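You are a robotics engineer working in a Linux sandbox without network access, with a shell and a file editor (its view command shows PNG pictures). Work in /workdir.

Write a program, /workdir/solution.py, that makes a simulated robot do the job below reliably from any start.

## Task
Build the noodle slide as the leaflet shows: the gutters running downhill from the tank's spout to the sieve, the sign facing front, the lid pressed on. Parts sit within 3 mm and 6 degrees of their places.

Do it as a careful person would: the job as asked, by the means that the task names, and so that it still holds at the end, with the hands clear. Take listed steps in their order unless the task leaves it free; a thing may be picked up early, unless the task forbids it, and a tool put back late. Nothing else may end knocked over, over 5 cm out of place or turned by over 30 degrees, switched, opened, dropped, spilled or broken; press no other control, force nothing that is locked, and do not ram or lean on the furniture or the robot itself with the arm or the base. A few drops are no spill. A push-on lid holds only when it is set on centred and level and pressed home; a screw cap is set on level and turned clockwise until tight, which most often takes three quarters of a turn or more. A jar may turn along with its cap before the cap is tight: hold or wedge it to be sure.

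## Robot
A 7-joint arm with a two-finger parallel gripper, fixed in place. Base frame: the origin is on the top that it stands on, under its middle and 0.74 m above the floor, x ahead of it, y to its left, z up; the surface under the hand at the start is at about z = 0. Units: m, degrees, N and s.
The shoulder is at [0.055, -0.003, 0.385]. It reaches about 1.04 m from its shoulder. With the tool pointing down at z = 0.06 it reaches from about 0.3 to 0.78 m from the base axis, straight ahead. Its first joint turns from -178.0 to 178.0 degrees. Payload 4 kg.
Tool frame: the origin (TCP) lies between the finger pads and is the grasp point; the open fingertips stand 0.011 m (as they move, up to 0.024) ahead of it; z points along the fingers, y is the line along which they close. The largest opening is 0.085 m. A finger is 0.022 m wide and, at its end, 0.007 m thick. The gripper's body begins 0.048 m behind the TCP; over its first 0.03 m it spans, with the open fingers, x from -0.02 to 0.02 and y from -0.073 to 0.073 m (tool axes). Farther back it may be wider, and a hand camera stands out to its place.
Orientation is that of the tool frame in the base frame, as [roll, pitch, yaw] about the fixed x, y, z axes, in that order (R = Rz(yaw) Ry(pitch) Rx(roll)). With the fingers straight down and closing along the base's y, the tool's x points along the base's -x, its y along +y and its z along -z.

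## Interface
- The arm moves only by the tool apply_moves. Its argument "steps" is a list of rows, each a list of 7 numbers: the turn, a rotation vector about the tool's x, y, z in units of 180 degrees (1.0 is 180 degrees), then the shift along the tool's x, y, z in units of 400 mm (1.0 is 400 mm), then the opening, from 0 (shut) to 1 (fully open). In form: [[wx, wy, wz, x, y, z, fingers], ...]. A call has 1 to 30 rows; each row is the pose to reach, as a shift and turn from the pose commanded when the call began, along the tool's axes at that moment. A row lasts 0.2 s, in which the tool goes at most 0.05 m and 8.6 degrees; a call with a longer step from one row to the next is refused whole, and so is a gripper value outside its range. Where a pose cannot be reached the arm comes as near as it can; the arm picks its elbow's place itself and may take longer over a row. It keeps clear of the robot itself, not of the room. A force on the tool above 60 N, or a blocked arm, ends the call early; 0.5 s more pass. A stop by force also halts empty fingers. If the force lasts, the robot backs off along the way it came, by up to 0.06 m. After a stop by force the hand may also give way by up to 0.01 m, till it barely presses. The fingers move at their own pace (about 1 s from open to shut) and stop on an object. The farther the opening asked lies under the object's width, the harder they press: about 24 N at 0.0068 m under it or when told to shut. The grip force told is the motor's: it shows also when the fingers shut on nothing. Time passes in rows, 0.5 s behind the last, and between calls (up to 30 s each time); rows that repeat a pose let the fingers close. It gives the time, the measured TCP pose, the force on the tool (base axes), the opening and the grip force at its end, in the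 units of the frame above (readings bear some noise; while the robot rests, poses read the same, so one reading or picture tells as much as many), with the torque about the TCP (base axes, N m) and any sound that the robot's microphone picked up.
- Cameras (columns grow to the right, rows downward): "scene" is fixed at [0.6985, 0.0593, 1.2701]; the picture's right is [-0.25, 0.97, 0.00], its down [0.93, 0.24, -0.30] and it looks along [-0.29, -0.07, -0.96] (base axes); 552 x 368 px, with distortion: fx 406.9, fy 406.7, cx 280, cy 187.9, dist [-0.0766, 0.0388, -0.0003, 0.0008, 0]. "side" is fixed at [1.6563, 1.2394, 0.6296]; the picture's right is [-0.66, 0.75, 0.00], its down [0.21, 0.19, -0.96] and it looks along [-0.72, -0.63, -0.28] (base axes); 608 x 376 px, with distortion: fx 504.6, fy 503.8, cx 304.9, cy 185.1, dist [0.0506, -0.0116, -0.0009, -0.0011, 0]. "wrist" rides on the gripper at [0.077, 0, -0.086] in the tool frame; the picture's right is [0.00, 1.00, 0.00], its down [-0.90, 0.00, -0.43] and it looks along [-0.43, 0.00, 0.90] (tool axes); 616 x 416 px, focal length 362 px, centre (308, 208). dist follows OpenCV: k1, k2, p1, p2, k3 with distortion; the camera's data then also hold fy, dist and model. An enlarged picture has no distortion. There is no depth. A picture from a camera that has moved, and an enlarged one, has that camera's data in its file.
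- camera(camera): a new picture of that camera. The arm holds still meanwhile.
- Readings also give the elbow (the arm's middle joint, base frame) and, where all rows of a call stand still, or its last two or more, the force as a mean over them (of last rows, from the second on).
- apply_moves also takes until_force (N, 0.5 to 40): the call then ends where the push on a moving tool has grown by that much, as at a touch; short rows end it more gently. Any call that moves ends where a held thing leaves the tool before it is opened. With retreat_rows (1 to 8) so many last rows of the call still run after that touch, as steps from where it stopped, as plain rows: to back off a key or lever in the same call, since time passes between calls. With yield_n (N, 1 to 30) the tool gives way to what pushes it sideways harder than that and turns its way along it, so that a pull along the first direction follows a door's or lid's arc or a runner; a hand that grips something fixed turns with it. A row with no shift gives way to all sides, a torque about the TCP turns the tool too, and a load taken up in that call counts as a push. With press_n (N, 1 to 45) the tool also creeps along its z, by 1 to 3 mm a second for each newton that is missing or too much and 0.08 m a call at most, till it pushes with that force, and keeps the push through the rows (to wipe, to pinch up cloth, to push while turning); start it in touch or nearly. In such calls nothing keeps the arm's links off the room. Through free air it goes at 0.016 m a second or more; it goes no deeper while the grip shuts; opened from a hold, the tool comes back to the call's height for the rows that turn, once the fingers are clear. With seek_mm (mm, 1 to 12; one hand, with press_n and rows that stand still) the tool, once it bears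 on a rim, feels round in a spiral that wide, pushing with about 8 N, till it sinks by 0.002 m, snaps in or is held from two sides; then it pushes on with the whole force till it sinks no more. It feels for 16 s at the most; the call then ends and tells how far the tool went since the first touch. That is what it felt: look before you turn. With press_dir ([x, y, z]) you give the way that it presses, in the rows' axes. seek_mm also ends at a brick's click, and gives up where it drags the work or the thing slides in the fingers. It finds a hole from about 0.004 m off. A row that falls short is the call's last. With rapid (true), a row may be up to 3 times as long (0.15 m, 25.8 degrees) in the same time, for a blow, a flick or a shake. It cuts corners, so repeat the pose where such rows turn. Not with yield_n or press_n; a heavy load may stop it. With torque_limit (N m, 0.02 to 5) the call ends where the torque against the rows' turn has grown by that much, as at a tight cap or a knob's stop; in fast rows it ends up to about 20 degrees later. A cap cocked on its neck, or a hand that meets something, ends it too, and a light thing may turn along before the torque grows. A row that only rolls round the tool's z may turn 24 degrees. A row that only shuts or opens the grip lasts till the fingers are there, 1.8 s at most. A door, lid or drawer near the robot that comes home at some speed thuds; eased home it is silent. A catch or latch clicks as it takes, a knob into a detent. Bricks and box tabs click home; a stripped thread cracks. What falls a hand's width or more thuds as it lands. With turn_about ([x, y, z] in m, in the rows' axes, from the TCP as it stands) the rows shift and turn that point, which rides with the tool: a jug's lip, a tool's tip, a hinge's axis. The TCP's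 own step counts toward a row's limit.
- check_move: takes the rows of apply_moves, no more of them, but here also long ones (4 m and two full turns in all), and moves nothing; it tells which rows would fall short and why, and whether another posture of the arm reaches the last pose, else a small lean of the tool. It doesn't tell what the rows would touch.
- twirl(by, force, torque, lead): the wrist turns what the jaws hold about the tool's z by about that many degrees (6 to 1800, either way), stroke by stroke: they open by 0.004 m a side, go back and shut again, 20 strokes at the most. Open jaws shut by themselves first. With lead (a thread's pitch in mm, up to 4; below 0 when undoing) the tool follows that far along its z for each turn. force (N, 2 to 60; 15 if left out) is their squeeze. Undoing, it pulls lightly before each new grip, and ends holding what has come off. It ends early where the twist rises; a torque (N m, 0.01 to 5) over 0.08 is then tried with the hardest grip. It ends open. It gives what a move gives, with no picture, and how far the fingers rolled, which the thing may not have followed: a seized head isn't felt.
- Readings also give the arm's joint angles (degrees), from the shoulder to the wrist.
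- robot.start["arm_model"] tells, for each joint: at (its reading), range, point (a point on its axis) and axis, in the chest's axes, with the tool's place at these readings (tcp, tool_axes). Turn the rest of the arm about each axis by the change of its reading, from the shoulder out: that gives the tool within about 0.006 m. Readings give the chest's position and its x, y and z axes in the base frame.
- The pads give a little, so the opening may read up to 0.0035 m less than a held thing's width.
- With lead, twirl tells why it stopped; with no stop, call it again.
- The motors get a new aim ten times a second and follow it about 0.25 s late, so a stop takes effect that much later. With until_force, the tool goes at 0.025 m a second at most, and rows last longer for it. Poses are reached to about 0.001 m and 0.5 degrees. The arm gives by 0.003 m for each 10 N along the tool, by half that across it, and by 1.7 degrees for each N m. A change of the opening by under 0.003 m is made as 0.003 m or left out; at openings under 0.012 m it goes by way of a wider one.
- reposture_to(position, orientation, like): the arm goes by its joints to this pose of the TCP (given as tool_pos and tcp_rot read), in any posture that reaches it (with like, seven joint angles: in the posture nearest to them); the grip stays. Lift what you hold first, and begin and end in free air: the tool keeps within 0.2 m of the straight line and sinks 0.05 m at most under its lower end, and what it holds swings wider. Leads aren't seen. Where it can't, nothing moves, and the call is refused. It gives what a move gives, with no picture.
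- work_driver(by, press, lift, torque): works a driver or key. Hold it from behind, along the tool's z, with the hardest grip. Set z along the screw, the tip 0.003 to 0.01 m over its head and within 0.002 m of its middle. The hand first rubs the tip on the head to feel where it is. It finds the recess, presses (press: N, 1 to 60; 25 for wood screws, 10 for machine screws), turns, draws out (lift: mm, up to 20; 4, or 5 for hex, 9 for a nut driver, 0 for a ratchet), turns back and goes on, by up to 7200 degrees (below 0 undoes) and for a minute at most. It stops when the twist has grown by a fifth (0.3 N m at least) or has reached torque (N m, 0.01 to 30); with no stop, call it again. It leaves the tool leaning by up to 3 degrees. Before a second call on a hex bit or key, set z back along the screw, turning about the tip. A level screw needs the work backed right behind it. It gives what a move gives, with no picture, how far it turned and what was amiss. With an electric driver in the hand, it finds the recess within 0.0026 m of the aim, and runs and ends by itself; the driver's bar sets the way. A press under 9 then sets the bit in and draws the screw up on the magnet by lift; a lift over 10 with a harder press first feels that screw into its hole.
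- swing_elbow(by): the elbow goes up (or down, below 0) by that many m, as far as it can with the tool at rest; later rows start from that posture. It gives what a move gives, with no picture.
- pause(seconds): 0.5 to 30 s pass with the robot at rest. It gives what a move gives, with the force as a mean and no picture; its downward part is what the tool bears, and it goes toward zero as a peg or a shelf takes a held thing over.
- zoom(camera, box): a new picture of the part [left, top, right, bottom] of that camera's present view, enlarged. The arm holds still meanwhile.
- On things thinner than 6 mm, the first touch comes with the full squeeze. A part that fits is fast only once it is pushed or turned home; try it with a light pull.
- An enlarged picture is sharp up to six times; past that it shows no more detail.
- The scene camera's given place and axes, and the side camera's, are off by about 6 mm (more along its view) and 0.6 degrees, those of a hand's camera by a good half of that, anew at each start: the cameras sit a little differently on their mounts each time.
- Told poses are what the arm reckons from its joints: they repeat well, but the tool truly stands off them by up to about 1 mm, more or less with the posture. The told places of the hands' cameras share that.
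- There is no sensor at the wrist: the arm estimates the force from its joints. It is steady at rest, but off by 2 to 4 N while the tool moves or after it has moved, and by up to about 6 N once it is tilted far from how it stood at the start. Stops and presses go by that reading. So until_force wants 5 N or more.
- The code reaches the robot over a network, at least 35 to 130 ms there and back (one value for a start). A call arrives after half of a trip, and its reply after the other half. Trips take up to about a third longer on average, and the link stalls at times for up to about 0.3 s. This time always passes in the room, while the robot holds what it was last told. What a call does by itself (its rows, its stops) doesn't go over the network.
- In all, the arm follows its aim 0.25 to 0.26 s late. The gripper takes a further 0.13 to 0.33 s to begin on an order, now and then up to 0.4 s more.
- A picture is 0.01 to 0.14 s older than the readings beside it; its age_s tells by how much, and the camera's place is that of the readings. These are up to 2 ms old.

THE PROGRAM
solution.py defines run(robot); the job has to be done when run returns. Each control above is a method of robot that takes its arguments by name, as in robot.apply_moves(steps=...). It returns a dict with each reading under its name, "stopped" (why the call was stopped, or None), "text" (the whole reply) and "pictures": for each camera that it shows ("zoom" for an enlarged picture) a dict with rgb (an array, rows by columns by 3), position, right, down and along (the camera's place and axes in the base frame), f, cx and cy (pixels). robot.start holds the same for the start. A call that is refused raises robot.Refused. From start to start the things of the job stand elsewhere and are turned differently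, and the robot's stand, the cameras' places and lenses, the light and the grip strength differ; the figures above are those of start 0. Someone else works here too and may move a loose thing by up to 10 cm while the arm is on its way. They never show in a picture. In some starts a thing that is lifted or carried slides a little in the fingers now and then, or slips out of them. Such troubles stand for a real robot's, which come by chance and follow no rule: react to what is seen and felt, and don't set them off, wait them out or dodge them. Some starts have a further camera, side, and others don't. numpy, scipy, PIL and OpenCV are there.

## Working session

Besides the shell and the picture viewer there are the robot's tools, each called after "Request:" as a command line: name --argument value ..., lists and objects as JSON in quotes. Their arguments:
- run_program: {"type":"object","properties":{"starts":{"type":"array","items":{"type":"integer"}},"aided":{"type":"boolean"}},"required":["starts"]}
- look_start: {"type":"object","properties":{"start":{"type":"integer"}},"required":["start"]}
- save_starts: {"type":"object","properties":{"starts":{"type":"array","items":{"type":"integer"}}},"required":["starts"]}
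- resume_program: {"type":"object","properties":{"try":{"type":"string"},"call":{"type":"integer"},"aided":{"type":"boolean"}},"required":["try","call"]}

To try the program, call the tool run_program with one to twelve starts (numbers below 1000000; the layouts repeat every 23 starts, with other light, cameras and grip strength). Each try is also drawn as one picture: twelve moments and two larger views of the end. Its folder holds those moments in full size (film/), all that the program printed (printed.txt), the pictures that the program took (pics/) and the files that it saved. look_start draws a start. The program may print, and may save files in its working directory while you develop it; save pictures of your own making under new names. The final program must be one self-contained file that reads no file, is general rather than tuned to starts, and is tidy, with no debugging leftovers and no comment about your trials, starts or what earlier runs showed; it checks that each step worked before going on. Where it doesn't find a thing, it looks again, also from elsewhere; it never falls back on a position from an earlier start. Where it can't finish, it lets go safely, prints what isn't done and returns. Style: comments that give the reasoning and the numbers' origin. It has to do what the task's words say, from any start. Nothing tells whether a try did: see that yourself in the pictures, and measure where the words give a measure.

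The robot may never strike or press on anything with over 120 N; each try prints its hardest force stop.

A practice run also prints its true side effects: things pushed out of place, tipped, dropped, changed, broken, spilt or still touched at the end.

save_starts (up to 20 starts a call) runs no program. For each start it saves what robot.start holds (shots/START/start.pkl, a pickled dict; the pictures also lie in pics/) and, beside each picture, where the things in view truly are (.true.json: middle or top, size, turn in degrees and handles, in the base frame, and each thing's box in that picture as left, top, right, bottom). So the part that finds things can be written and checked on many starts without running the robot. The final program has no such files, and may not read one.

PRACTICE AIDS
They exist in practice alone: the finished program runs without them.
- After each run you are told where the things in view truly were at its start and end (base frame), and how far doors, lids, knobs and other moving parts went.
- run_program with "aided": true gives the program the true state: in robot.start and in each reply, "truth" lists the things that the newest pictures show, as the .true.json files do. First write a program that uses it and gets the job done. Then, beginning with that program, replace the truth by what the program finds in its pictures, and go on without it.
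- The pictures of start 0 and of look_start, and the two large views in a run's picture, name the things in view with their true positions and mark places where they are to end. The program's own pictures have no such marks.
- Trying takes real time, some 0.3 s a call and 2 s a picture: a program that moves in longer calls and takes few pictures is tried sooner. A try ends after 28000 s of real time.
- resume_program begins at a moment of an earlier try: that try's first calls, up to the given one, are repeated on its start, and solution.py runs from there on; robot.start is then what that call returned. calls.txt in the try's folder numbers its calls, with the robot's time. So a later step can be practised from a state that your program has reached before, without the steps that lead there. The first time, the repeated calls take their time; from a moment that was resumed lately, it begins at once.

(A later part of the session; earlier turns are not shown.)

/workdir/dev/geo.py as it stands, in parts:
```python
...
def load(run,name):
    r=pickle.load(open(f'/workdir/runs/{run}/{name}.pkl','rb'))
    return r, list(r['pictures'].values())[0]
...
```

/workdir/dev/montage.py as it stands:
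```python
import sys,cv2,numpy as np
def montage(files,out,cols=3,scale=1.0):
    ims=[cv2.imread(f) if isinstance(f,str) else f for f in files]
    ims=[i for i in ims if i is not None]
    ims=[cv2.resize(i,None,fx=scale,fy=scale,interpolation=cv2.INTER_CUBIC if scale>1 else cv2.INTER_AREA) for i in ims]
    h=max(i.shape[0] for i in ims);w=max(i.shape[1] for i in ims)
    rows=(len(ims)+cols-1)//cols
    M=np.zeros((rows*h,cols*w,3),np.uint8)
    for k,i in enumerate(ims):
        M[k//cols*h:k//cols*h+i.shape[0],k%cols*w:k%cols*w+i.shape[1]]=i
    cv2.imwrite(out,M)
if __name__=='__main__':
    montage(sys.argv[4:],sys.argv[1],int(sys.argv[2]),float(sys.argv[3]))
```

View /workdir/view/orth.png

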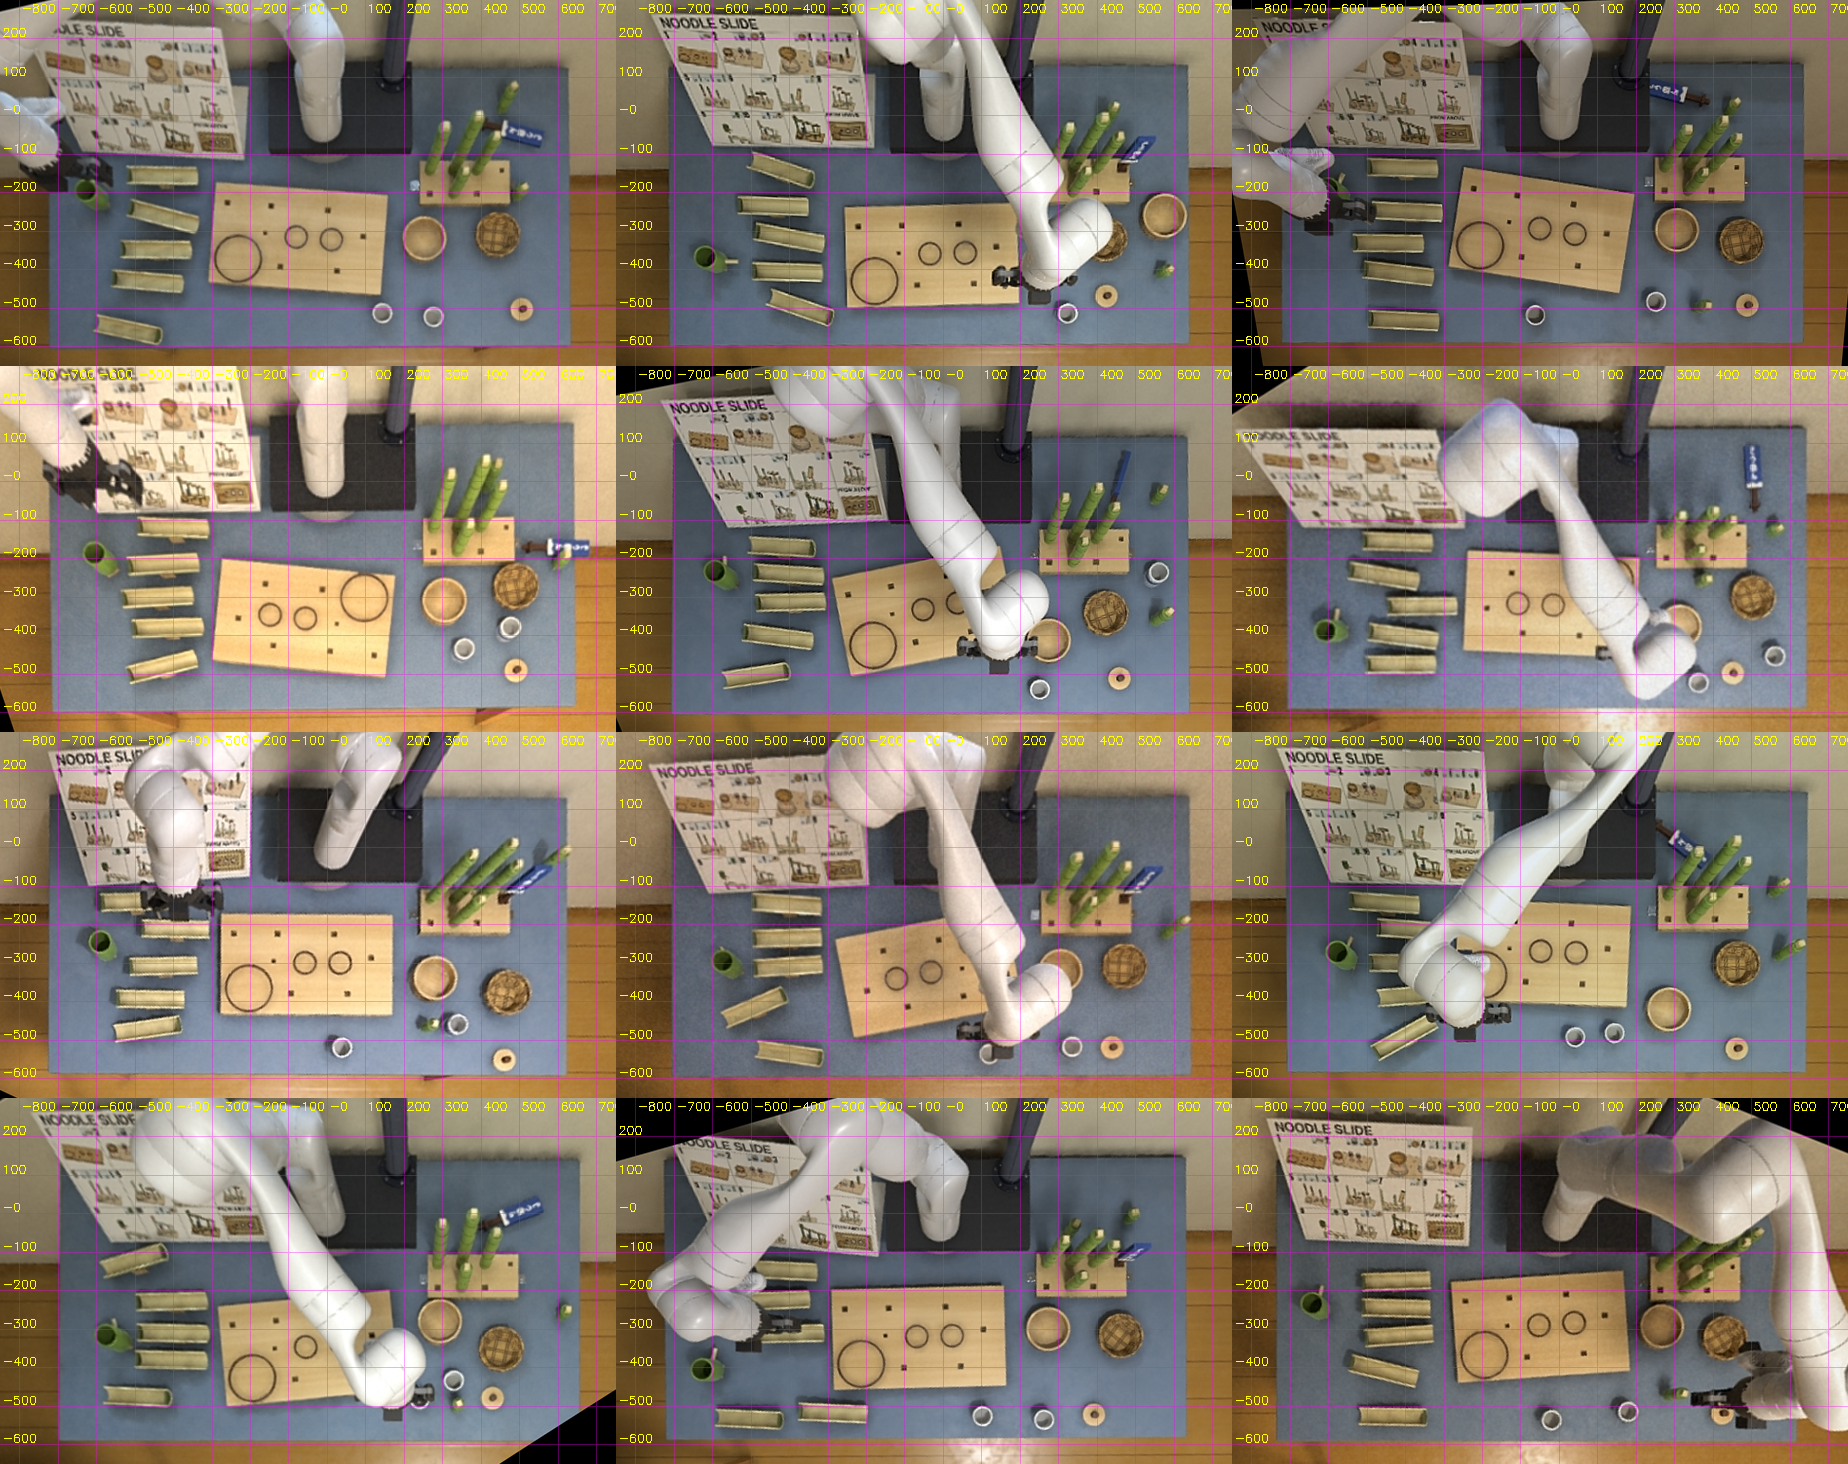

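```bash
cd /workdir; cat > src/a_head.py <<'E'
"""Builds the noodle slide in the leaflet's order.

Every part has a small mesh model. The hand camera finds a part by its colours
and then fits the model's edges to the pictures: on the table, in the fingers
and in its place. A planner picks a grip that is clear of everything both where
the part is and where it goes. Lengths are in metres unless a comment says mm.
"""
import heapq
import itertools

import cv2
import numpy as np
from scipy.spatial.transform import Rotation

MM = 0.001
UP = np.array([0.0, 0.0, 1.0])


# ---------------------------------------------------------------- rigid poses

def pose(point=(0, 0, 0), axes=np.eye(3)):
    result = np.eye(4)
    result[:3, :3], result[:3, 3] = axes, point
    return result


def shift(x=0.0, y=0.0, z=0.0):
    return pose((x, y, z))


def turn(axis, degrees):
    return pose(axes=Rotation.from_euler(axis, degrees, degrees=True).as_matrix())


def inverse(frame):
    return pose(-frame[:3, :3].T @ frame[:3, 3], frame[:3, :3].T)


def apply(frame, points):
    return points @ frame[:3, :3].T + frame[:3, 3]


def nudge(vector):
    """The pose of a small shift and rotation vector."""
    return pose(vector[:3], Rotation.from_rotvec(vector[3:]).as_matrix())


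def twist(frame):
    return np.r_[frame[:3, 3], Rotation.from_matrix(frame[:3, :3]).as_rotvec()]


def apart(a, b):
    """Distance and angle in degrees between two poses."""
    step = twist(inverse(a) @ b)
    return np.linalg.norm(step[:3]), np.degrees(np.linalg.norm(step[3:]))


def raised(frame, height):
    return shift(z=height) @ frame


def unit(vectors):
    return vectors / np.maximum(np.linalg.norm(vectors, axis=-1, keepdims=True), 1e-12)


def wrap(degrees):
    return (degrees + 180) % 360 - 180


E
cat > src/b_shapes.py <<'E'
# --------------------------------------------------------------------- shapes
# Sizes are in mm, measured by fitting these models to close-up pictures.

TABLE, WOOD, CREAM, GREEN, BROWN, WHITE, BLUE, WEAVE, HOLE, BLACK, PAPER, PRINT, UNKNOWN = range(13)


class Shape:
    """A coloured mesh for the camera, and boxes and tubes for clearance checks."""

    def __init__(self, name, turns=1):
        self.name = name
        self.turns = turns  # symmetry about z: it looks the same this often in a turn (0: round)
        self.vertices, self.faces, self.colours, self.solids = [], [], [], []

    def sweep(self, rings, colours, frame=np.eye(4)):
        """Joins rings of points by four-sided faces."""
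        rings = np.array(rings, float) * MM
        count, size = rings.shape[:2]
        first = sum(map(len, self.vertices))
        ring, at = np.meshgrid(np.arange(count - 1) * size, np.arange(size), indexing="ij")
        after = (at + 1) % size
        corners = np.stack([ring + at, ring + after, ring + size + after, ring + size + at], -1)
        colours = np.array(colours)
        self.vertices.append(apply(frame, rings.reshape(-1, 3)))
        self.faces.append(first + corners.reshape(-1, 4))
        self.colours.append(np.broadcast_to(
            colours[:, None] if colours.ndim == 1 else colours, ring.shape).ravel())
        return self

    def lathe(self, profile, colours, frame=np.eye(4), sides=32):
        """A round body from (radius, height) pairs."""
        angles = np.arange(sides) * 2 * np.pi / sides
        # Corners stand out by as much as the flats fall short of the circle.
        circle = np.c_[np.cos(angles), np.sin(angles)] * 2 / (1 + np.cos(np.pi / sides))
        return self.sweep([np.c_[r * circle, np.full(sides, z)] for r, z in profile], colours, frame)

    def prism(self, profile, colours, frame=np.eye(4)):
        """A four-sided body from (half length, half width, height) triples."""
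        return self.sweep([[(a, b, z), (-a, b, z), (-a, -b, z), (a, -b, z)] for a, b, z in profile],
                          colours, frame)

    def block(self, a, b, low, high, colours, frame=np.eye(4)):
        self.prism([(0, 0, low), (a, b, low), (a, b, high), (0, 0, high)], colours, frame)
        return self.solid_box(a, b, low, high, frame)

    def patch(self, a, b, colour, frame):
        """A flat mark on a face, such as the mouth of a hole."""
        return self.prism([(a, b, 0.02), (0, 0, 0.02)], colour, frame)

    def solid_box(self, a, b, low, high, frame=np.eye(4)):
        centre = frame @ shift(z=(low + high) / 2 * MM)
        self.solids.append((centre, np.array([a, b, (high - low) / 2]) * MM, False))
        return self

    def solid_tube(self, inner, outer, low, high, frame=np.eye(4)):
        centre = frame @ shift(z=(low + high) / 2 * MM)
        middle, half = ((outer + inner) / 2, (outer - inner) / 2) if inner else (0, outer)
        self.solids.append((centre, np.array([middle, half, (high - low) / 2]) * MM, True))
        return self

    def finish(self):
        """Lists the edges with the two faces that meet in each."""
        self.vertices, self.faces, self.colours = map(
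            np.concatenate, (self.vertices, self.faces, self.colours))
        quads = self.vertices[self.faces]
        self.normals = unit(np.cross(quads[:, 2] - quads[:, 0], quads[:, 3] - quads[:, 1]))
        sides = {}
        for face, corners in enumerate(self.faces):
            for ends in zip(corners, np.roll(corners, -1)):
                sides.setdefault(tuple(sorted(ends)), []).append(face)
        edges = np.array([(*ends, faces[0], faces[-1]) for ends, faces in sides.items()])
        length = np.linalg.norm(self.vertices[edges[:, 0]] - self.vertices[edges[:, 1]], axis=1)
        self.edges = edges[length > 0.1 * MM]
        left, right = self.edges[:, 2], self.edges[:, 3]
        # An edge shows where the surface bends by over 25 degrees, changes colour or ends.
        self.marked = (((self.normals[left] * self.normals[right]).sum(1) < 0.9)
                       | (self.colours[left] != self.colours[right]) | (left == right))
        low, high = self.vertices.min(0), self.vertices.max(0)
        self.centre, self.height = (low + high) / 2, high[2]
        self.radius = np.linalg.norm(self.vertices - self.centre, axis=1).max()
        return self


def at_mm(x=0.0, y=0.0, z=0.0):
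    return shift(x * MM, y * MM, z * MM)


# The board's x runs along it, away from the tank; its inscribed front faces -y.
BOARD_TOP = 26
POLE_HOLES = {1: (-40, -75.5), 2: (105, -75.5), 3: (165, 17.5),
              4: (70, 77.5), 5: (-75, 77.5), 6: (-187, 77.5)}
SIGN_HOLE = (-85, 7.5)
CUP_RINGS = ((-5, 2.5), (85, 2.5))
TUB_RING = (-148, -63.7)
RACK_TOP = 22
RACK_HOLES = [(x, y) for x in (-90, -30, 30) for y in (-30, 30)]
RACK_SIGN_HOLE = (95, 30)
TENON = 15  # every peg is this long, and ends in a 3 mm taper
GUTTER_RIM = at_mm(z=40.3) @ turn("y", 5)  # the channel falls by 5 degrees towards +x


def board_shape():
    shape = Shape("board").block(220, 127.5, 0, BOARD_TOP, WOOD)
    for hole in POLE_HOLES.values():
        shape.patch(7.2, 7.2, HOLE, at_mm(*hole, BOARD_TOP))
    shape.patch(5.2, 5.2, HOLE, at_mm(*SIGN_HOLE, BOARD_TOP))
    for centre, inner, outer in [(c, 25.5, 29.9) for c in CUP_RINGS] + [(TUB_RING, 56.1, 61)]:
        frame = at_mm(*centre, BOARD_TOP)
        shape.lathe([(outer, 0), (outer, 5.5), (inner, 5.5), (inner, 0)], BROWN, frame)
        shape.solid_tube(inner, outer, 0, 6, frame)
    return shape.finish()


def rack_shape():
    shape = Shape("rack").block(115, 55, 0, RACK_TOP, WOOD)
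    for hole in RACK_HOLES:
        shape.patch(7.7, 7.7, HOLE, at_mm(*hole, RACK_TOP))
    shape.patch(5.7, 5.7, HOLE, at_mm(*RACK_SIGN_HOLE, RACK_TOP))
    return shape.solid_box(137, 11, 0, 6).finish()  # with the tabs that screw it down


def pole_shape(rings):
    top = 35 + 40 * rings
    shape = Shape(f"{rings}-ring pole", turns=4)
    shape.prism([(0, 0, 0), (5.2, 5.2, 0), (7, 7, 3), (7, 7, TENON)], CREAM)
    shape.prism([(7, 7, top - TENON), (7, 7, top - 3), (5.2, 5.2, top), (0, 0, top)], CREAM)
    profile = [(0, TENON), (13.7, TENON), (14.45, TENON + 0.8)]
    for ring in range(rings):
        profile += [(14.45, 36.2 + 40 * ring), (14.9, 37.5 + 40 * ring), (14.45, 38.8 + 40 * ring)]
    profile += [(14.45, top - TENON - 0.8), (13.7, top - TENON), (0, top - TENON)]
    shape.lathe(profile, GREEN, sides=24)
    return shape.solid_tube(0, 14.7, TENON, top - TENON).solid_box(7, 7, 0, top).finish()


def gutter_shape():
    angles = np.linspace(np.pi, 0, 13)
    rings = [[(x, r * np.cos(a), -r * np.sin(a)) for x, r in ((-85, 18), (85, 18), (85, 22), (-85, 22))]
             for a in angles]
    rings = [[np.mean(rings[0], 0)] * 4] + rings + [[np.mean(rings[-1], 0)] * 4]
    colours = [[CREAM] * 4] + [[CREAM, CREAM, GREEN, CREAM]] * 12 + [[CREAM] * 4]
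    shape = Shape("gutter").sweep(rings, colours, GUTTER_RIM)
    # The high end is closed by a dark green wall.
    wall = [[(x, r * np.cos(a), 0.05 - r * np.sin(a) - (0 if r else 8)) for a in angles]
            for x, r in ((-84, 0), (-84, 19), (-78, 19), (-78, 0))]
    shape.sweep(wall, GREEN, GUTTER_RIM).block(17, 17, 0, 20, WOOD)
    for half_width, depth in ((22, 7), (19.5, 14), (13, 22)):
        shape.solid_box(85, half_width, -depth, 0, GUTTER_RIM)
    return shape.finish()


def tank_shape():
    spout = at_mm(29, 0, 31.5) @ turn("y", 101.5)
    shape = Shape("tank").block(17, 17, 0, 20, WOOD)
    shape.lathe([(0, 20), (28, 20), (28, 80), (23.9, 80), (23.9, 25), (0, 25)], GREEN)
    shape.lathe([(0, -4), (5, -4), (5, 27.7), (0, 27.7)], CREAM, spout, sides=16)
    return shape.solid_tube(0, 28, 20, 80).solid_tube(0, 5, 0, 28, spout).finish()


def lid_shape():
    profile = [(0, 0), (21.2, 0), (24, 4), (24, 7), (28.9, 7), (28.9, 12), (8.9, 12),
               (8.9, 26.6), (7.4, 28.1), (0, 28.1)]
    shape = Shape("lid", turns=0).lathe(profile, [WOOD] * 6 + [BROWN] * 3)
    return shape.solid_tube(0, 24, 0, 7).solid_tube(0, 29, 7, 12).solid_tube(0, 9, 12, 28).finish()


def sign_shape():
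    """Its lettered face looks along -y, as the board's front does."""
    shape = Shape("sign").prism([(0, 0, 0), (3.2, 3.2, 0), (5, 5, 3), (5, 5, TENON)], BROWN)
    shape.block(11.8, 11.6, TENON, 22.8, BROWN).block(5.7, 5.5, 22.8, 65.3, BROWN)
    shape.block(19.9, 5.5, 65.3, 174.8, BLUE)
    face = at_mm(y=-5.5) @ turn("x", 90)
    shape.patch(19.8, 3, WHITE, face @ at_mm(y=68.4)).patch(9, 42, PRINT, face @ at_mm(y=127))
    return shape.solid_box(5, 5, 0, TENON).finish()


def cup_shape():
    profile = [(0, 0), (24.45, 0), (24.45, 24), (24.45, 35.9), (24.45, 48), (20.85, 48), (20.85, 5.2), (0, 5.2)]
    shape = Shape("cup", turns=0).lathe(profile, [WHITE, WHITE, BLUE] + [WHITE] * 4)
    return shape.solid_tube(20.8, 24.5, 0, 48).solid_tube(0, 24, 0, 5).finish()


def tub_shape():
    profile = [(0, 0), (55, 0), (55, 10.6), (55, 13.2), (55, 26.6), (55, 29.2), (55, 36), (49.8, 36),
               (49.8, 5), (0, 5)]
    shape = Shape("tub", turns=0).lathe(profile, [WOOD, WOOD, BROWN, WOOD, BROWN] + [WOOD] * 4)
    return shape.solid_tube(49.8, 55, 0, 36).solid_tube(0, 55, 0, 5).finish()


def sieve_shape():
    profile = [(0, 0), (36.2, 0), (46, 22), (55.8, 22), (55.8, 36), (51.7, 36), (51.7, 26), (43.8, 26),
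               (33.9, 4), (0, 4)]
    shape = Shape("sieve", turns=0).lathe(profile, WEAVE)
    shape.solid_tube(51.7, 55.8, 22, 36).solid_tube(43, 55, 22, 26)
    return shape.solid_tube(34, 44, 4, 22).solid_tube(0, 37, 0, 4).finish()


BOARD, RACK, GUTTER, TANK, LID = board_shape(), rack_shape(), gutter_shape(), tank_shape(), lid_shape()
SIGN, CUP, TUB, SIEVE = sign_shape(), cup_shape(), tub_shape(), sieve_shape()
POLES = {rings: pole_shape(rings) for rings in range(1, 7)}


E
cat > dev/t_motion.py <<'E'
BASE=np.array([0.06,0.0])
def polar(T,near=0.0):
    p=T[:3,3]; az=np.degrees(np.arctan2(p[1],p[0]-0.06)); r=np.hypot(p[1],p[0]-0.06)
    R=(turn('z',-az)@T)[:3,:3]; ax=np.cross(-UP,R[:,2]); tilt=unit(ax)*np.arctan2(np.linalg.norm(ax),-R[2,2])
    S=Rotation.from_rotvec(-tilt).as_matrix()@R; spin=np.degrees(np.arctan2(S[1,0],S[0,0]))
    return np.array([az,r,p[2],*np.degrees(tilt[:2]),near+wrap(spin-near)])
def unpolar(v):
    return shift(0.06)@turn('z',v[0])@shift(v[1],0,v[2])@nudge(np.r_[0,0,0,np.radians(v[3:5]),0])@turn('z',v[5])@turn('x',180)
class A:
    def __init__(s,robot): s.r=robot; s.note(robot.start); s.g=1.0; s.log=open('log.txt','w')
    def note(s,r): s.last=r; s.T=pose(r['tool_pos'],Rotation.from_euler('xyz',r['tcp_rot'],degrees=True).as_matrix()); s.q=r['joint angles']
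    def rows(s,Ts,**kw):
        rows=[]
        for T in Ts:
            t=twist(inverse(s.T)@T); rows.append([*(t[3:]/np.pi),*(t[:3]/0.4),s.g])
        r=s.r.apply_moves(steps=np.round(rows,6).tolist(),**kw); s.note(r)
        e=twist(inverse(Ts[-1])@s.T)
        print('t',r['time'],'err',np.round(e[:3]*1000,1),np.round(np.degrees(e[3:]),2),'q',s.q,'pol',np.round(polar(s.T),2),'F',r['contact_force'],r['stopped'],[l for l in r['text'].split('\n') if 'reach' in l or 'leant' in l],file=s.log,flush=True)
    def arc(s,v):
        a=polar(s.T,s.q[6]); v=np.array(v,float)
        n=1
        while True:
            Ts=[unpolar(a+(v-a)*k/n) for k in range(n+1)]
            d=np.array([apart(x,y) for x,y in zip(Ts,Ts[1:])])
            if d[:,0].max()<0.04 and d[:,1].max()<7.5: break
            n+=1
        Ts=Ts[1:]
        for i in range(0,len(Ts),20): s.rows(Ts[i:i+20])
    def shot(s,name):
        r=s.r.camera(camera='wrist'); import pickle; pickle.dump(r,open(name+'.pkl','wb'))
    def cam(s,x,y,z,yaw,pitch):
        R=(turn('z',yaw)@turn('x',180)@turn('y',-pitch))[:3,:3]
        s.arc(polar(pose(np.array([x,y,z])-R@[0.077,0,-0.086],R)))
E
cat src/a_head.py dev/t_motion.py > solution.py; cat >> solution.py <<'E'
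def run(robot):
    a=A(robot)
    v=polar(a.T,a.q[6]); v[2]=0.42; a.arc(v)
    a.cam(0.36,-0.42,0.62,-70,-20); a.shot('s0')
    a.cam(0.46,-0.25,0.60,-20,-8); a.shot('s1')
    a.cam(0.40,0.0,0.62,0,-22); a.shot('s2')
    a.cam(0.42,0.36,0.62,30,-15); a.shot('s3')
    a.cam(0.16,0.50,0.62,70,-15); a.shot('s4')
    a.cam(0.40,0.22,0.50,75,5); a.shot('s5')
E
```

```text
(no output)
```

Request:
run_program --starts '[4,5,6,7,8,10]'

```text
start 4: the program ran to its end; ended at 24 s after 14 calls; force stops 0; side effects: none; picture: runs/010_start4/film.png
truly, at the start (base frame, m): slide board middle [0.325, -0.049, 0.016], turned 101.0 degrees; one ring bamboo pole middle [0.034, 0.548, 0.038], turned 162.0 degrees; two ring bamboo pole middle [0.351, 0.544, 0.058], turned -40.0 degrees; three ring bamboo pole middle [0.2, 0.33, 0.085], turned 90.0 degrees; four ring bamboo pole middle [0.14, 0.39, 0.105], turned 90.0 degrees; five ring bamboo pole middle [0.14, 0.27, 0.125], turned 90.0 degrees; six ring bamboo pole middle [0.14, 0.33, 0.145], turned 90.0 degrees; bamboo gutter middle [0.495, -0.48, 0.024], turned -83.0 degrees; bamboo gutter middle [0.396, -0.424, 0.024], turned 83.0 degrees; bamboo gutter middle [0.308, -0.392, 0.024], turned 93.0 degrees; bamboo gutter middle [0.237, -0.397, 0.024], turned 88.0 degrees; bamboo gutter middle [0.166, -0.417, 0.024], turned -95.0 degrees; wooden tub middle [0.405, 0.267, 0.018], turned 93.0 degrees; noodle sieve middle [0.335, 0.412, 0.018], turned 112.0 degrees; dipping cup middle [0.531, 0.241, 0.024], turned 58.0 degrees; dipping cup middle [0.236, 0.542, 0.024], turned 28.0 degrees
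truly, at the end (base frame, m): slide board middle [0.325, -0.049, 0.016], turned 101.0 degrees; one ring bamboo pole middle [0.034, 0.548, 0.038], turned 162.0 degrees; two ring bamboo pole middle [0.351, 0.544, 0.058], turned -40.0 degrees; three ring bamboo pole middle [0.2, 0.33, 0.085], turned 90.0 degrees; four ring bamboo pole middle [0.14, 0.39, 0.105], turned 90.0 degrees; five ring bamboo pole middle [0.14, 0.27, 0.125], turned 90.0 degrees; six ring bamboo pole middle [0.14, 0.33, 0.145], turned 90.0 degrees; bamboo gutter middle [0.495, -0.48, 0.024], turned -83.0 degrees; bamboo gutter middle [0.396, -0.424, 0.024], turned 83.0 degrees; bamboo gutter middle [0.308, -0.392, 0.024], turned 93.0 degrees; bamboo gutter middle [0.237, -0.397, 0.024], turned 88.0 degrees; bamboo gutter middle [0.166, -0.417, 0.024], turned -95.0 degrees; wooden tub middle [0.405, 0.267, 0.018], turned 93.0 degrees; noodle sieve middle [0.335, 0.412, 0.018], turned 112.0 degrees; dipping cup middle [0.531, 0.241, 0.024], turned 58.0 degrees; dipping cup middle [0.236, 0.542, 0.024], turned 28.0 degrees

start 5: the program ran to its end; ended at 24 s after 14 calls; force stops 0; side effects: none; picture: runs/010_start5/film.png
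truly, at the start (base frame, m): slide board middle [0.318, -0.025, 0.016], turned -93.0 degrees; one ring bamboo pole middle [0.133, 0.543, 0.038], turned -56.0 degrees; two ring bamboo pole middle [0.262, 0.358, 0.058], turned 97.0 degrees; three ring bamboo pole middle [0.2, 0.33, 0.085], turned 90.0 degrees; four ring bamboo pole middle [0.14, 0.39, 0.105], turned 90.0 degrees; five ring bamboo pole middle [0.14, 0.27, 0.125], turned 90.0 degrees; six ring bamboo pole middle [0.14, 0.33, 0.145], turned 90.0 degrees; bamboo gutter middle [0.472, -0.408, 0.024], turned 90.0 degrees; bamboo gutter middle [0.4, -0.402, 0.024], turned 82.0 degrees; bamboo gutter middle [0.324, -0.353, 0.024], turned 91.0 degrees; bamboo gutter middle [0.247, -0.45, 0.024], turned 81.0 degrees; bamboo gutter middle [0.161, -0.414, 0.024], turned 89.0 degrees; wooden tub middle [0.377, 0.302, 0.018], turned -44.0 degrees; noodle sieve middle [0.304, 0.489, 0.018], turned -163.0 degrees; dipping cup middle [0.452, 0.539, 0.024], turned -105.0 degrees; dipping cup middle [0.518, 0.347, 0.024], turned 32.0 degrees
truly, at the end (base frame, m): slide board middle [0.318, -0.025, 0.016], turned -93.0 degrees; one ring bamboo pole middle [0.133, 0.543, 0.038], turned -56.0 degrees; two ring bamboo pole middle [0.262, 0.358, 0.058], turned 97.0 degrees; three ring bamboo pole middle [0.2, 0.33, 0.085], turned 90.0 degrees; four ring bamboo pole middle [0.14, 0.39, 0.105], turned 90.0 degrees; five ring bamboo pole middle [0.14, 0.27, 0.125], turned 90.0 degrees; six ring bamboo pole middle [0.14, 0.33, 0.145], turned 90.0 degrees; bamboo gutter middle [0.472, -0.408, 0.024], turned 90.0 degrees; bamboo gutter middle [0.4, -0.402, 0.024], turned 82.0 degrees; bamboo gutter middle [0.324, -0.353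, 0.024], turned 91.0 degrees; bamboo gutter middle [0.247, -0.45, 0.024], turned 81.0 degrees; bamboo gutter middle [0.161, -0.414, 0.024], turned 89.0 degrees; wooden tub middle [0.377, 0.302, 0.018], turned -44.0 degrees; noodle sieve middle [0.304, 0.489, 0.018], turned -163.0 degrees; dipping cup middle [0.452, 0.539, 0.024], turned -105.0 degrees; dipping cup middle [0.518, 0.347, 0.024], turned 32.0 degrees

start 6: the program ran to its end; ended at 20 s after 13 calls; force stops 0; side effects: none; picture: runs/010_start6/film.png
truly, at the start (base frame, m): slide board middle [0.31, -0.049, 0.016], turned 90.0 degrees; one ring bamboo pole middle [0.469, 0.262, 0.038], turned -12.0 degrees; two ring bamboo pole middle [0.059, 0.559, 0.058], turned 27.0 degrees; three ring bamboo pole middle [0.2, 0.33, 0.085], turned 90.0 degrees; four ring bamboo pole middle [0.14, 0.39, 0.105], turned 90.0 degrees; five ring bamboo pole middle [0.14, 0.27, 0.125], turned 90.0 degrees; six ring bamboo pole middle [0.14, 0.33, 0.145], turned 90.0 degrees; bamboo gutter middle [0.481, -0.453, 0.024], turned -83.0 degrees; bamboo gutter middle [0.406, -0.447, 0.024], turned 91.0 degrees; bamboo gutter middle [0.322, -0.414, 0.024], turned 93.0 degrees; bamboo gutter middle [0.228, -0.384, 0.024], turned 91.0 degrees; bamboo gutter middle [0.159, -0.487, 0.024], turned 94.0 degrees; wooden tub middle [0.347, 0.278, 0.018], turned 95.0 degrees; noodle sieve middle [0.383, 0.465, 0.018], turned 76.0 degrees; dipping cup middle [0.467, 0.33, 0.024], turned 130.0 degrees; dipping cup middle [0.527, 0.038, 0.024], turned -82.0 degrees
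truly, at the end (base frame, m): slide board middle [0.31, -0.049, 0.016], turned 90.0 degrees; one ring bamboo pole middle [0.469, 0.262, 0.038], turned -12.0 degrees; two ring bamboo pole middle [0.059, 0.559, 0.058], turned 27.0 degrees; three ring bamboo pole middle [0.2, 0.33, 0.085], turned 90.0 degrees; four ring bamboo pole middle [0.14, 0.39, 0.105], turned 90.0 degrees; five ring bamboo pole middle [0.14, 0.27, 0.125], turned 90.0 degrees; six ring bamboo pole middle [0.14, 0.33, 0.145], turned 90.0 degrees; bamboo gutter middle [0.481, -0.453, 0.024], turned -83.0 degrees; bamboo gutter middle [0.406, -0.447, 0.024], turned 91.0 degrees; bamboo gutter middle [0.322, -0.414, 0.024], turned 93.0 degrees; bamboo gutter middle [0.228, -0.384, 0.024], turned 91.0 degrees; bamboo gutter middle [0.159, -0.487, 0.024], turned 94.0 degrees; wooden tub middle [0.347, 0.278, 0.018], turned 95.0 degrees; noodle sieve middle [0.383, 0.465, 0.018], turned 76.0 degrees; dipping cup middle [0.467, 0.33, 0.024], turned 130.0 degrees; dipping cup middle [0.527, 0.038, 0.024], turned -82.0 degrees

start 7: the program ran to its end; ended at 22 s after 14 calls; force stops 0; side effects: none; picture: runs/010_start7/film.png
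truly, at the start (base frame, m): slide board middle [0.324, -0.044, 0.016], turned -79.0 degrees; one ring bamboo pole middle [0.077, 0.375, 0.038], turned 7.0 degrees; two ring bamboo pole middle [0.226, 0.566, 0.058], turned 141.0 degrees; three ring bamboo pole middle [0.2, 0.33, 0.085], turned 90.0 degrees; four ring bamboo pole middle [0.14, 0.39, 0.105], turned 90.0 degrees; five ring bamboo pole middle [0.14, 0.27, 0.125], turned 90.0 degrees; six ring bamboo pole middle [0.14, 0.33, 0.145], turned 90.0 degrees; bamboo gutter middle [0.534, -0.4, 0.024], turned -99.0 degrees; bamboo gutter middle [0.416, -0.488, 0.024], turned -69.0 degrees; bamboo gutter middle [0.312, -0.403, 0.024], turned 95.0 degrees; bamboo gutter middle [0.24, -0.405, 0.024], turned 93.0 degrees; bamboo gutter middle [0.154, -0.406, 0.024], turned 88.0 degrees; wooden tub middle [0.326, 0.29, 0.018], turned 63.0 degrees; noodle sieve middle [0.314, 0.453, 0.018], turned -2.0 degrees; dipping cup middle [0.52, 0.314, 0.024], turned -174.0 degrees; dipping cup middle [0.537, 0.107, 0.024], turned -178.0 degrees
truly, at the end (base frame, m): slide board middle [0.324, -0.044, 0.016], turned -79.0 degrees; one ring bamboo pole middle [0.077, 0.375, 0.038], turned 7.0 degrees; two ring bamboo pole middle [0.226, 0.566, 0.058], turned 141.0 degrees; three ring bamboo pole middle [0.2, 0.33, 0.085], turned 90.0 degrees; four ring bamboo pole middle [0.14, 0.39, 0.105], turned 90.0 degrees; five ring bamboo pole middle [0.14, 0.27, 0.125], turned 90.0 degrees; six ring bamboo pole middle [0.14, 0.33, 0.145], turned 90.0 degrees; bamboo gutter middle [0.534, -0.4, 0.024], turned -99.0 degrees; bamboo gutter middle [0.416, -0.488, 0.024], turned -69.0 degrees; bamboo gutter middle [0.312, -0.403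, 0.024], turned 95.0 degrees; bamboo gutter middle [0.24, -0.405, 0.024], turned 93.0 degrees; bamboo gutter middle [0.154, -0.406, 0.024], turned 88.0 degrees; wooden tub middle [0.326, 0.29, 0.018], turned 63.0 degrees; noodle sieve middle [0.314, 0.453, 0.018], turned -2.0 degrees; dipping cup middle [0.52, 0.314, 0.024], turned -174.0 degrees; dipping cup middle [0.537, 0.107, 0.024], turned -178.0 degrees

start 8: the program ran to its end; ended at 19 s after 13 calls; force stops 0; side effects: none; picture: runs/010_start8/film.png
truly, at the start (base frame, m): slide board middle [0.287, -0.051, 0.016], turned 88.0 degrees; one ring bamboo pole middle [0.128, 0.544, 0.038], turned -50.0 degrees; two ring bamboo pole middle [0.291, 0.559, 0.058], turned -69.0 degrees; three ring bamboo pole middle [0.2, 0.33, 0.085], turned 90.0 degrees; four ring bamboo pole middle [0.14, 0.39, 0.105], turned 90.0 degrees; five ring bamboo pole middle [0.14, 0.27, 0.125], turned 90.0 degrees; six ring bamboo pole middle [0.14, 0.33, 0.145], turned 90.0 degrees; bamboo gutter middle [0.504, -0.4, 0.024], turned 120.0 degrees; bamboo gutter middle [0.4, -0.385, 0.024], turned -87.0 degrees; bamboo gutter middle [0.318, -0.402, 0.024], turned 91.0 degrees; bamboo gutter middle [0.234, -0.383, 0.024], turned 88.0 degrees; bamboo gutter middle [0.167, -0.451, 0.024], turned 89.0 degrees; wooden tub middle [0.433, 0.27, 0.018], turned 107.0 degrees; noodle sieve middle [0.317, 0.444, 0.018], turned 90.0 degrees; dipping cup middle [0.494, 0.13, 0.024], turned -9.0 degrees; dipping cup middle [0.505, 0.031, 0.024], turned -168.0 degrees
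truly, at the end (base frame, m): slide board middle [0.287, -0.051, 0.016], turned 88.0 degrees; one ring bamboo pole middle [0.128, 0.544, 0.038], turned -50.0 degrees; two ring bamboo pole middle [0.291, 0.559, 0.058], turned -69.0 degrees; three ring bamboo pole middle [0.2, 0.33, 0.085], turned 90.0 degrees; four ring bamboo pole middle [0.14, 0.39, 0.105], turned 90.0 degrees; five ring bamboo pole middle [0.14, 0.27, 0.125], turned 90.0 degrees; six ring bamboo pole middle [0.14, 0.33, 0.145], turned 90.0 degrees; bamboo gutter middle [0.504, -0.4, 0.024], turned 120.0 degrees; bamboo gutter middle [0.4, -0.385, 0.024], turned -87.0 degrees; bamboo gutter middle [0.318, -0.402, 0.024], turned 91.0 degrees; bamboo gutter middle [0.234, -0.383, 0.024], turned 88.0 degrees; bamboo gutter middle [0.167, -0.451, 0.024], turned 89.0 degrees; wooden tub middle [0.433, 0.27, 0.018], turned 107.0 degrees; noodle sieve middle [0.317, 0.444, 0.018], turned 90.0 degrees; dipping cup middle [0.494, 0.13, 0.024], turned -9.0 degrees; dipping cup middle [0.505, 0.031, 0.024], turned -168.0 degrees

start 10: the program ran to its end; ended at 19 s after 13 calls; force stops 0; side effects: none; picture: runs/010_start10/film.png
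truly, at the start (base frame, m): slide board middle [0.329, -0.056, 0.016], turned 91.0 degrees; one ring bamboo pole middle [0.026, 0.482, 0.038], turned 105.0 degrees; two ring bamboo pole middle [0.065, 0.326, 0.058], turned -29.0 degrees; three ring bamboo pole middle [0.2, 0.33, 0.085], turned 90.0 degrees; four ring bamboo pole middle [0.14, 0.39, 0.105], turned 90.0 degrees; five ring bamboo pole middle [0.14, 0.27, 0.125], turned 90.0 degrees; six ring bamboo pole middle [0.14, 0.33, 0.145], turned 90.0 degrees; bamboo gutter middle [0.534, -0.488, 0.024], turned -92.0 degrees; bamboo gutter middle [0.52, -0.275, 0.024], turned 87.0 degrees; bamboo gutter middle [0.319, -0.384, 0.024], turned 91.0 degrees; bamboo gutter middle [0.235, -0.42, 0.024], turned 93.0 degrees; bamboo gutter middle [0.16, -0.401, 0.024], turned 88.0 degrees; wooden tub middle [0.31, 0.272, 0.018], turned 110.0 degrees; noodle sieve middle [0.328, 0.456, 0.018], turned 51.0 degrees; dipping cup middle [0.529, 0.104, 0.024], turned -132.0 degrees; dipping cup middle [0.539, 0.258, 0.024], turned 45.0 degrees
truly, at the end (base frame, m): slide board middle [0.329, -0.056, 0.016], turned 91.0 degrees; one ring bamboo pole middle [0.026, 0.482, 0.038], turned 105.0 degrees; two ring bamboo pole middle [0.065, 0.326, 0.058], turned -29.0 degrees; three ring bamboo pole middle [0.2, 0.33, 0.085], turned 90.0 degrees; four ring bamboo pole middle [0.14, 0.39, 0.105], turned 90.0 degrees; five ring bamboo pole middle [0.14, 0.27, 0.125], turned 90.0 degrees; six ring bamboo pole middle [0.14, 0.33, 0.145], turned 90.0 degrees; bamboo gutter middle [0.534, -0.488, 0.024], turned -92.0 degrees; bamboo gutter middle [0.52, -0.275, 0.024], turned 87.0 degrees; bamboo gutter middle [0.319, -0.384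, 0.024], turned 91.0 degrees; bamboo gutter middle [0.235, -0.42, 0.024], turned 93.0 degrees; bamboo gutter middle [0.16, -0.401, 0.024], turned 88.0 degrees; wooden tub middle [0.31, 0.272, 0.018], turned 110.0 degrees; noodle sieve middle [0.328, 0.456, 0.018], turned 51.0 degrees; dipping cup middle [0.529, 0.104, 0.024], turned -132.0 degrees; dipping cup middle [0.539, 0.258, 0.024], turned 45.0 degrees
```

```bash
cd /workdir; cat runs/010_start4/log.txt runs/010_start8/log.txt | cut -c1-260; python3 - <<'E'
import sys,pickle,cv2
sys.path.insert(0,'dev')
from montage import montage
ims=[]
for s,ns in ((4,range(6)),(5,(3,4)),(6,(3,)),(7,(3,)),(8,(4,)),(10,(3,))):
    for n in ns:
        r=pickle.load(open(f'runs/010_start{s}/s{n}.pkl','rb'))
        ims.append(r['pictures']['wrist']['rgb'][:,:,::-1].copy())
montage(ims,'view/survey.png',3,0.9)
E
```

```text
t 1.2 err [ 0.3 -0.3 -0.4] [-0.  -0.1 -0. ] q [-19.7, 27.7, -56.4, 80.2, 22.9, 84.0, 144.2] pol [ 1.5320e+01  4.4000e-01  4.2000e-01 -3.0000e-02 -1.0000e-01  1.6478e+02] F [0.9, 0.0, -0.3] None []
t 5.9 err [0.4 0.1 0.1] [0.1  0.01 0.09] q [-37.1, 13.2, -19.3, 80.7, 9.2, 76.1, 50.3] pol [-24.88   0.46   0.47  -3.38 -11.21  57.77] F [-1.0, 0.5, 0.0] None []
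t 9.3 err [ 0.6  0.4 -1.1] [-0.03  0.3   0.09] q [-45.3, 8.0, 3.9, 81.5, 7.0, 71.6, -22.2] pol [-53.13   0.48   0.51  -5.92 -19.42 -16.97] F [0.5, -0.1, 0.4] None []
t 11.3 err [-0.2 -1.1 -0.1] [-0.06 -0.1  -0.3 ] q [-40.2, 7.4, -5.6, 81.1, -1.2, 83.9, 15.0] pol [-33.73   0.41   0.5    1.82  -7.69  14.03] F [-1.3, -1.9, 0.5] None []
t 13.9 err [ 0.1  0.3 -0.4] [-0.04  0.2   0.09] q [-18.2, -18.2, -10.6, 105.2, -6.5, 70.7, 8.2] pol [-6.00e-02  3.00e-01  5.10e-01 -2.00e-02 -2.22e+01 -4.00e-02] F [-0.5, 0.7, 0.1] None []
t 17.5 err [ 0.3  1.4 -0.6] [ 0.4 -0.1  0. ] q [16.4, 13.4, -43.9, 76.4, 16.1, 80.6, -29.2] pol [ 46.51   0.46   0.52  -3.85 -14.4  -16.46] F [-0.8, -0.2, 0.5] None []
t 20.3 err [1.6 0.4 0.3] [-0.17 -0.1  -0.1 ] q [40.1, 16.4, -57.7, 76.4, 20.4, 81.1, -25.8] pol [ 79.59   0.46   0.52  -2.66 -14.66  -9.52] F [-0.5, -0.6, 0.5] None []
t 24.2 err [-0.9 -1.8  0.9] [0.22 0.2  0.2 ] q [-15.7, 13.4, -52.4, 94.4, 13.6, 81.5, 36.0] pol [23.61  0.35  0.42 -3.61  3.16 51.18] F [-1.0, -0.3, 0.1] None []
t 1.3 err [-0.1 -0.7 -0.4] [-0.  -0.1 -0. ] q [-0.7, 27.0, 38.3, 73.2, -16.4, 85.1, -142.8] pol [-2.3310e+01  4.9000e-01  4.2000e-01  4.0000e-02 -9.0000e-02 -1.5669e+02] F [-1.1, 0.9, -2.1] None []
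t 5.1 err [-0.  -0.3 -0.1] [ 0.13 -0.1  -0.09] q [-26.3, 8.3, 26.9, 81.9, 2.2, 71.7, -17.8] pol [-53.04   0.47   0.51  -5.68 -19.07 -16.85] F [-1.2, 1.1, -1.4] None []
t 7.2 err [ 0.  -0.9  0. ] [-0.31  0.1   0.1 ] q [-21.5, 6.8, 16.2, 81.9, -4.0, 83.7, 17.5] pol [-33.76   0.41   0.5    1.62  -7.94  13.64] F [-0.2, -1.4, -0.4] None []
t 9.2 err [-0.7  0.6  0.3] [ 0.14  0.1  -0.09] q [-5.2, -18.0, -2.6, 105.6, -2.0, 70.3, 3.0] pol [ -0.11   0.3    0.51   0.19 -22.1    0.23] F [-1.5, 0.0, -0.2] None []
t 12.7 err [ 1.2  1.5 -0.4] [0.05 0.   0.19] q [24.5, 11.9, -32.6, 76.5, 12.9, 80.0, -26.7] pol [ 46.47   0.46   0.52  -4.21 -14.4  -16.66] F [-1.7, 0.9, -1.8] None []
t 14.7 err [-0.8 -0.9 -1.2] [-0.22  0.   -0.29] q [46.9, 13.3, -46.3, 76.9, 15.4, 80.0, -21.8] pol [ 79.8    0.46   0.52  -2.78 -14.74  -9.54] F [-0.1, 0.2, -1.8] None []
t 18.5 err [ 0.9 -1.4  2. ] [0.63 0.1  0.3 ] q [-1.5, 10.7, -33.7, 94.4, 8.9, 80.8, 41.0] pol [23.78  0.35  0.42 -3.42  3.56 50.89] F [-0.4, 0.3, -3.2] None []
```

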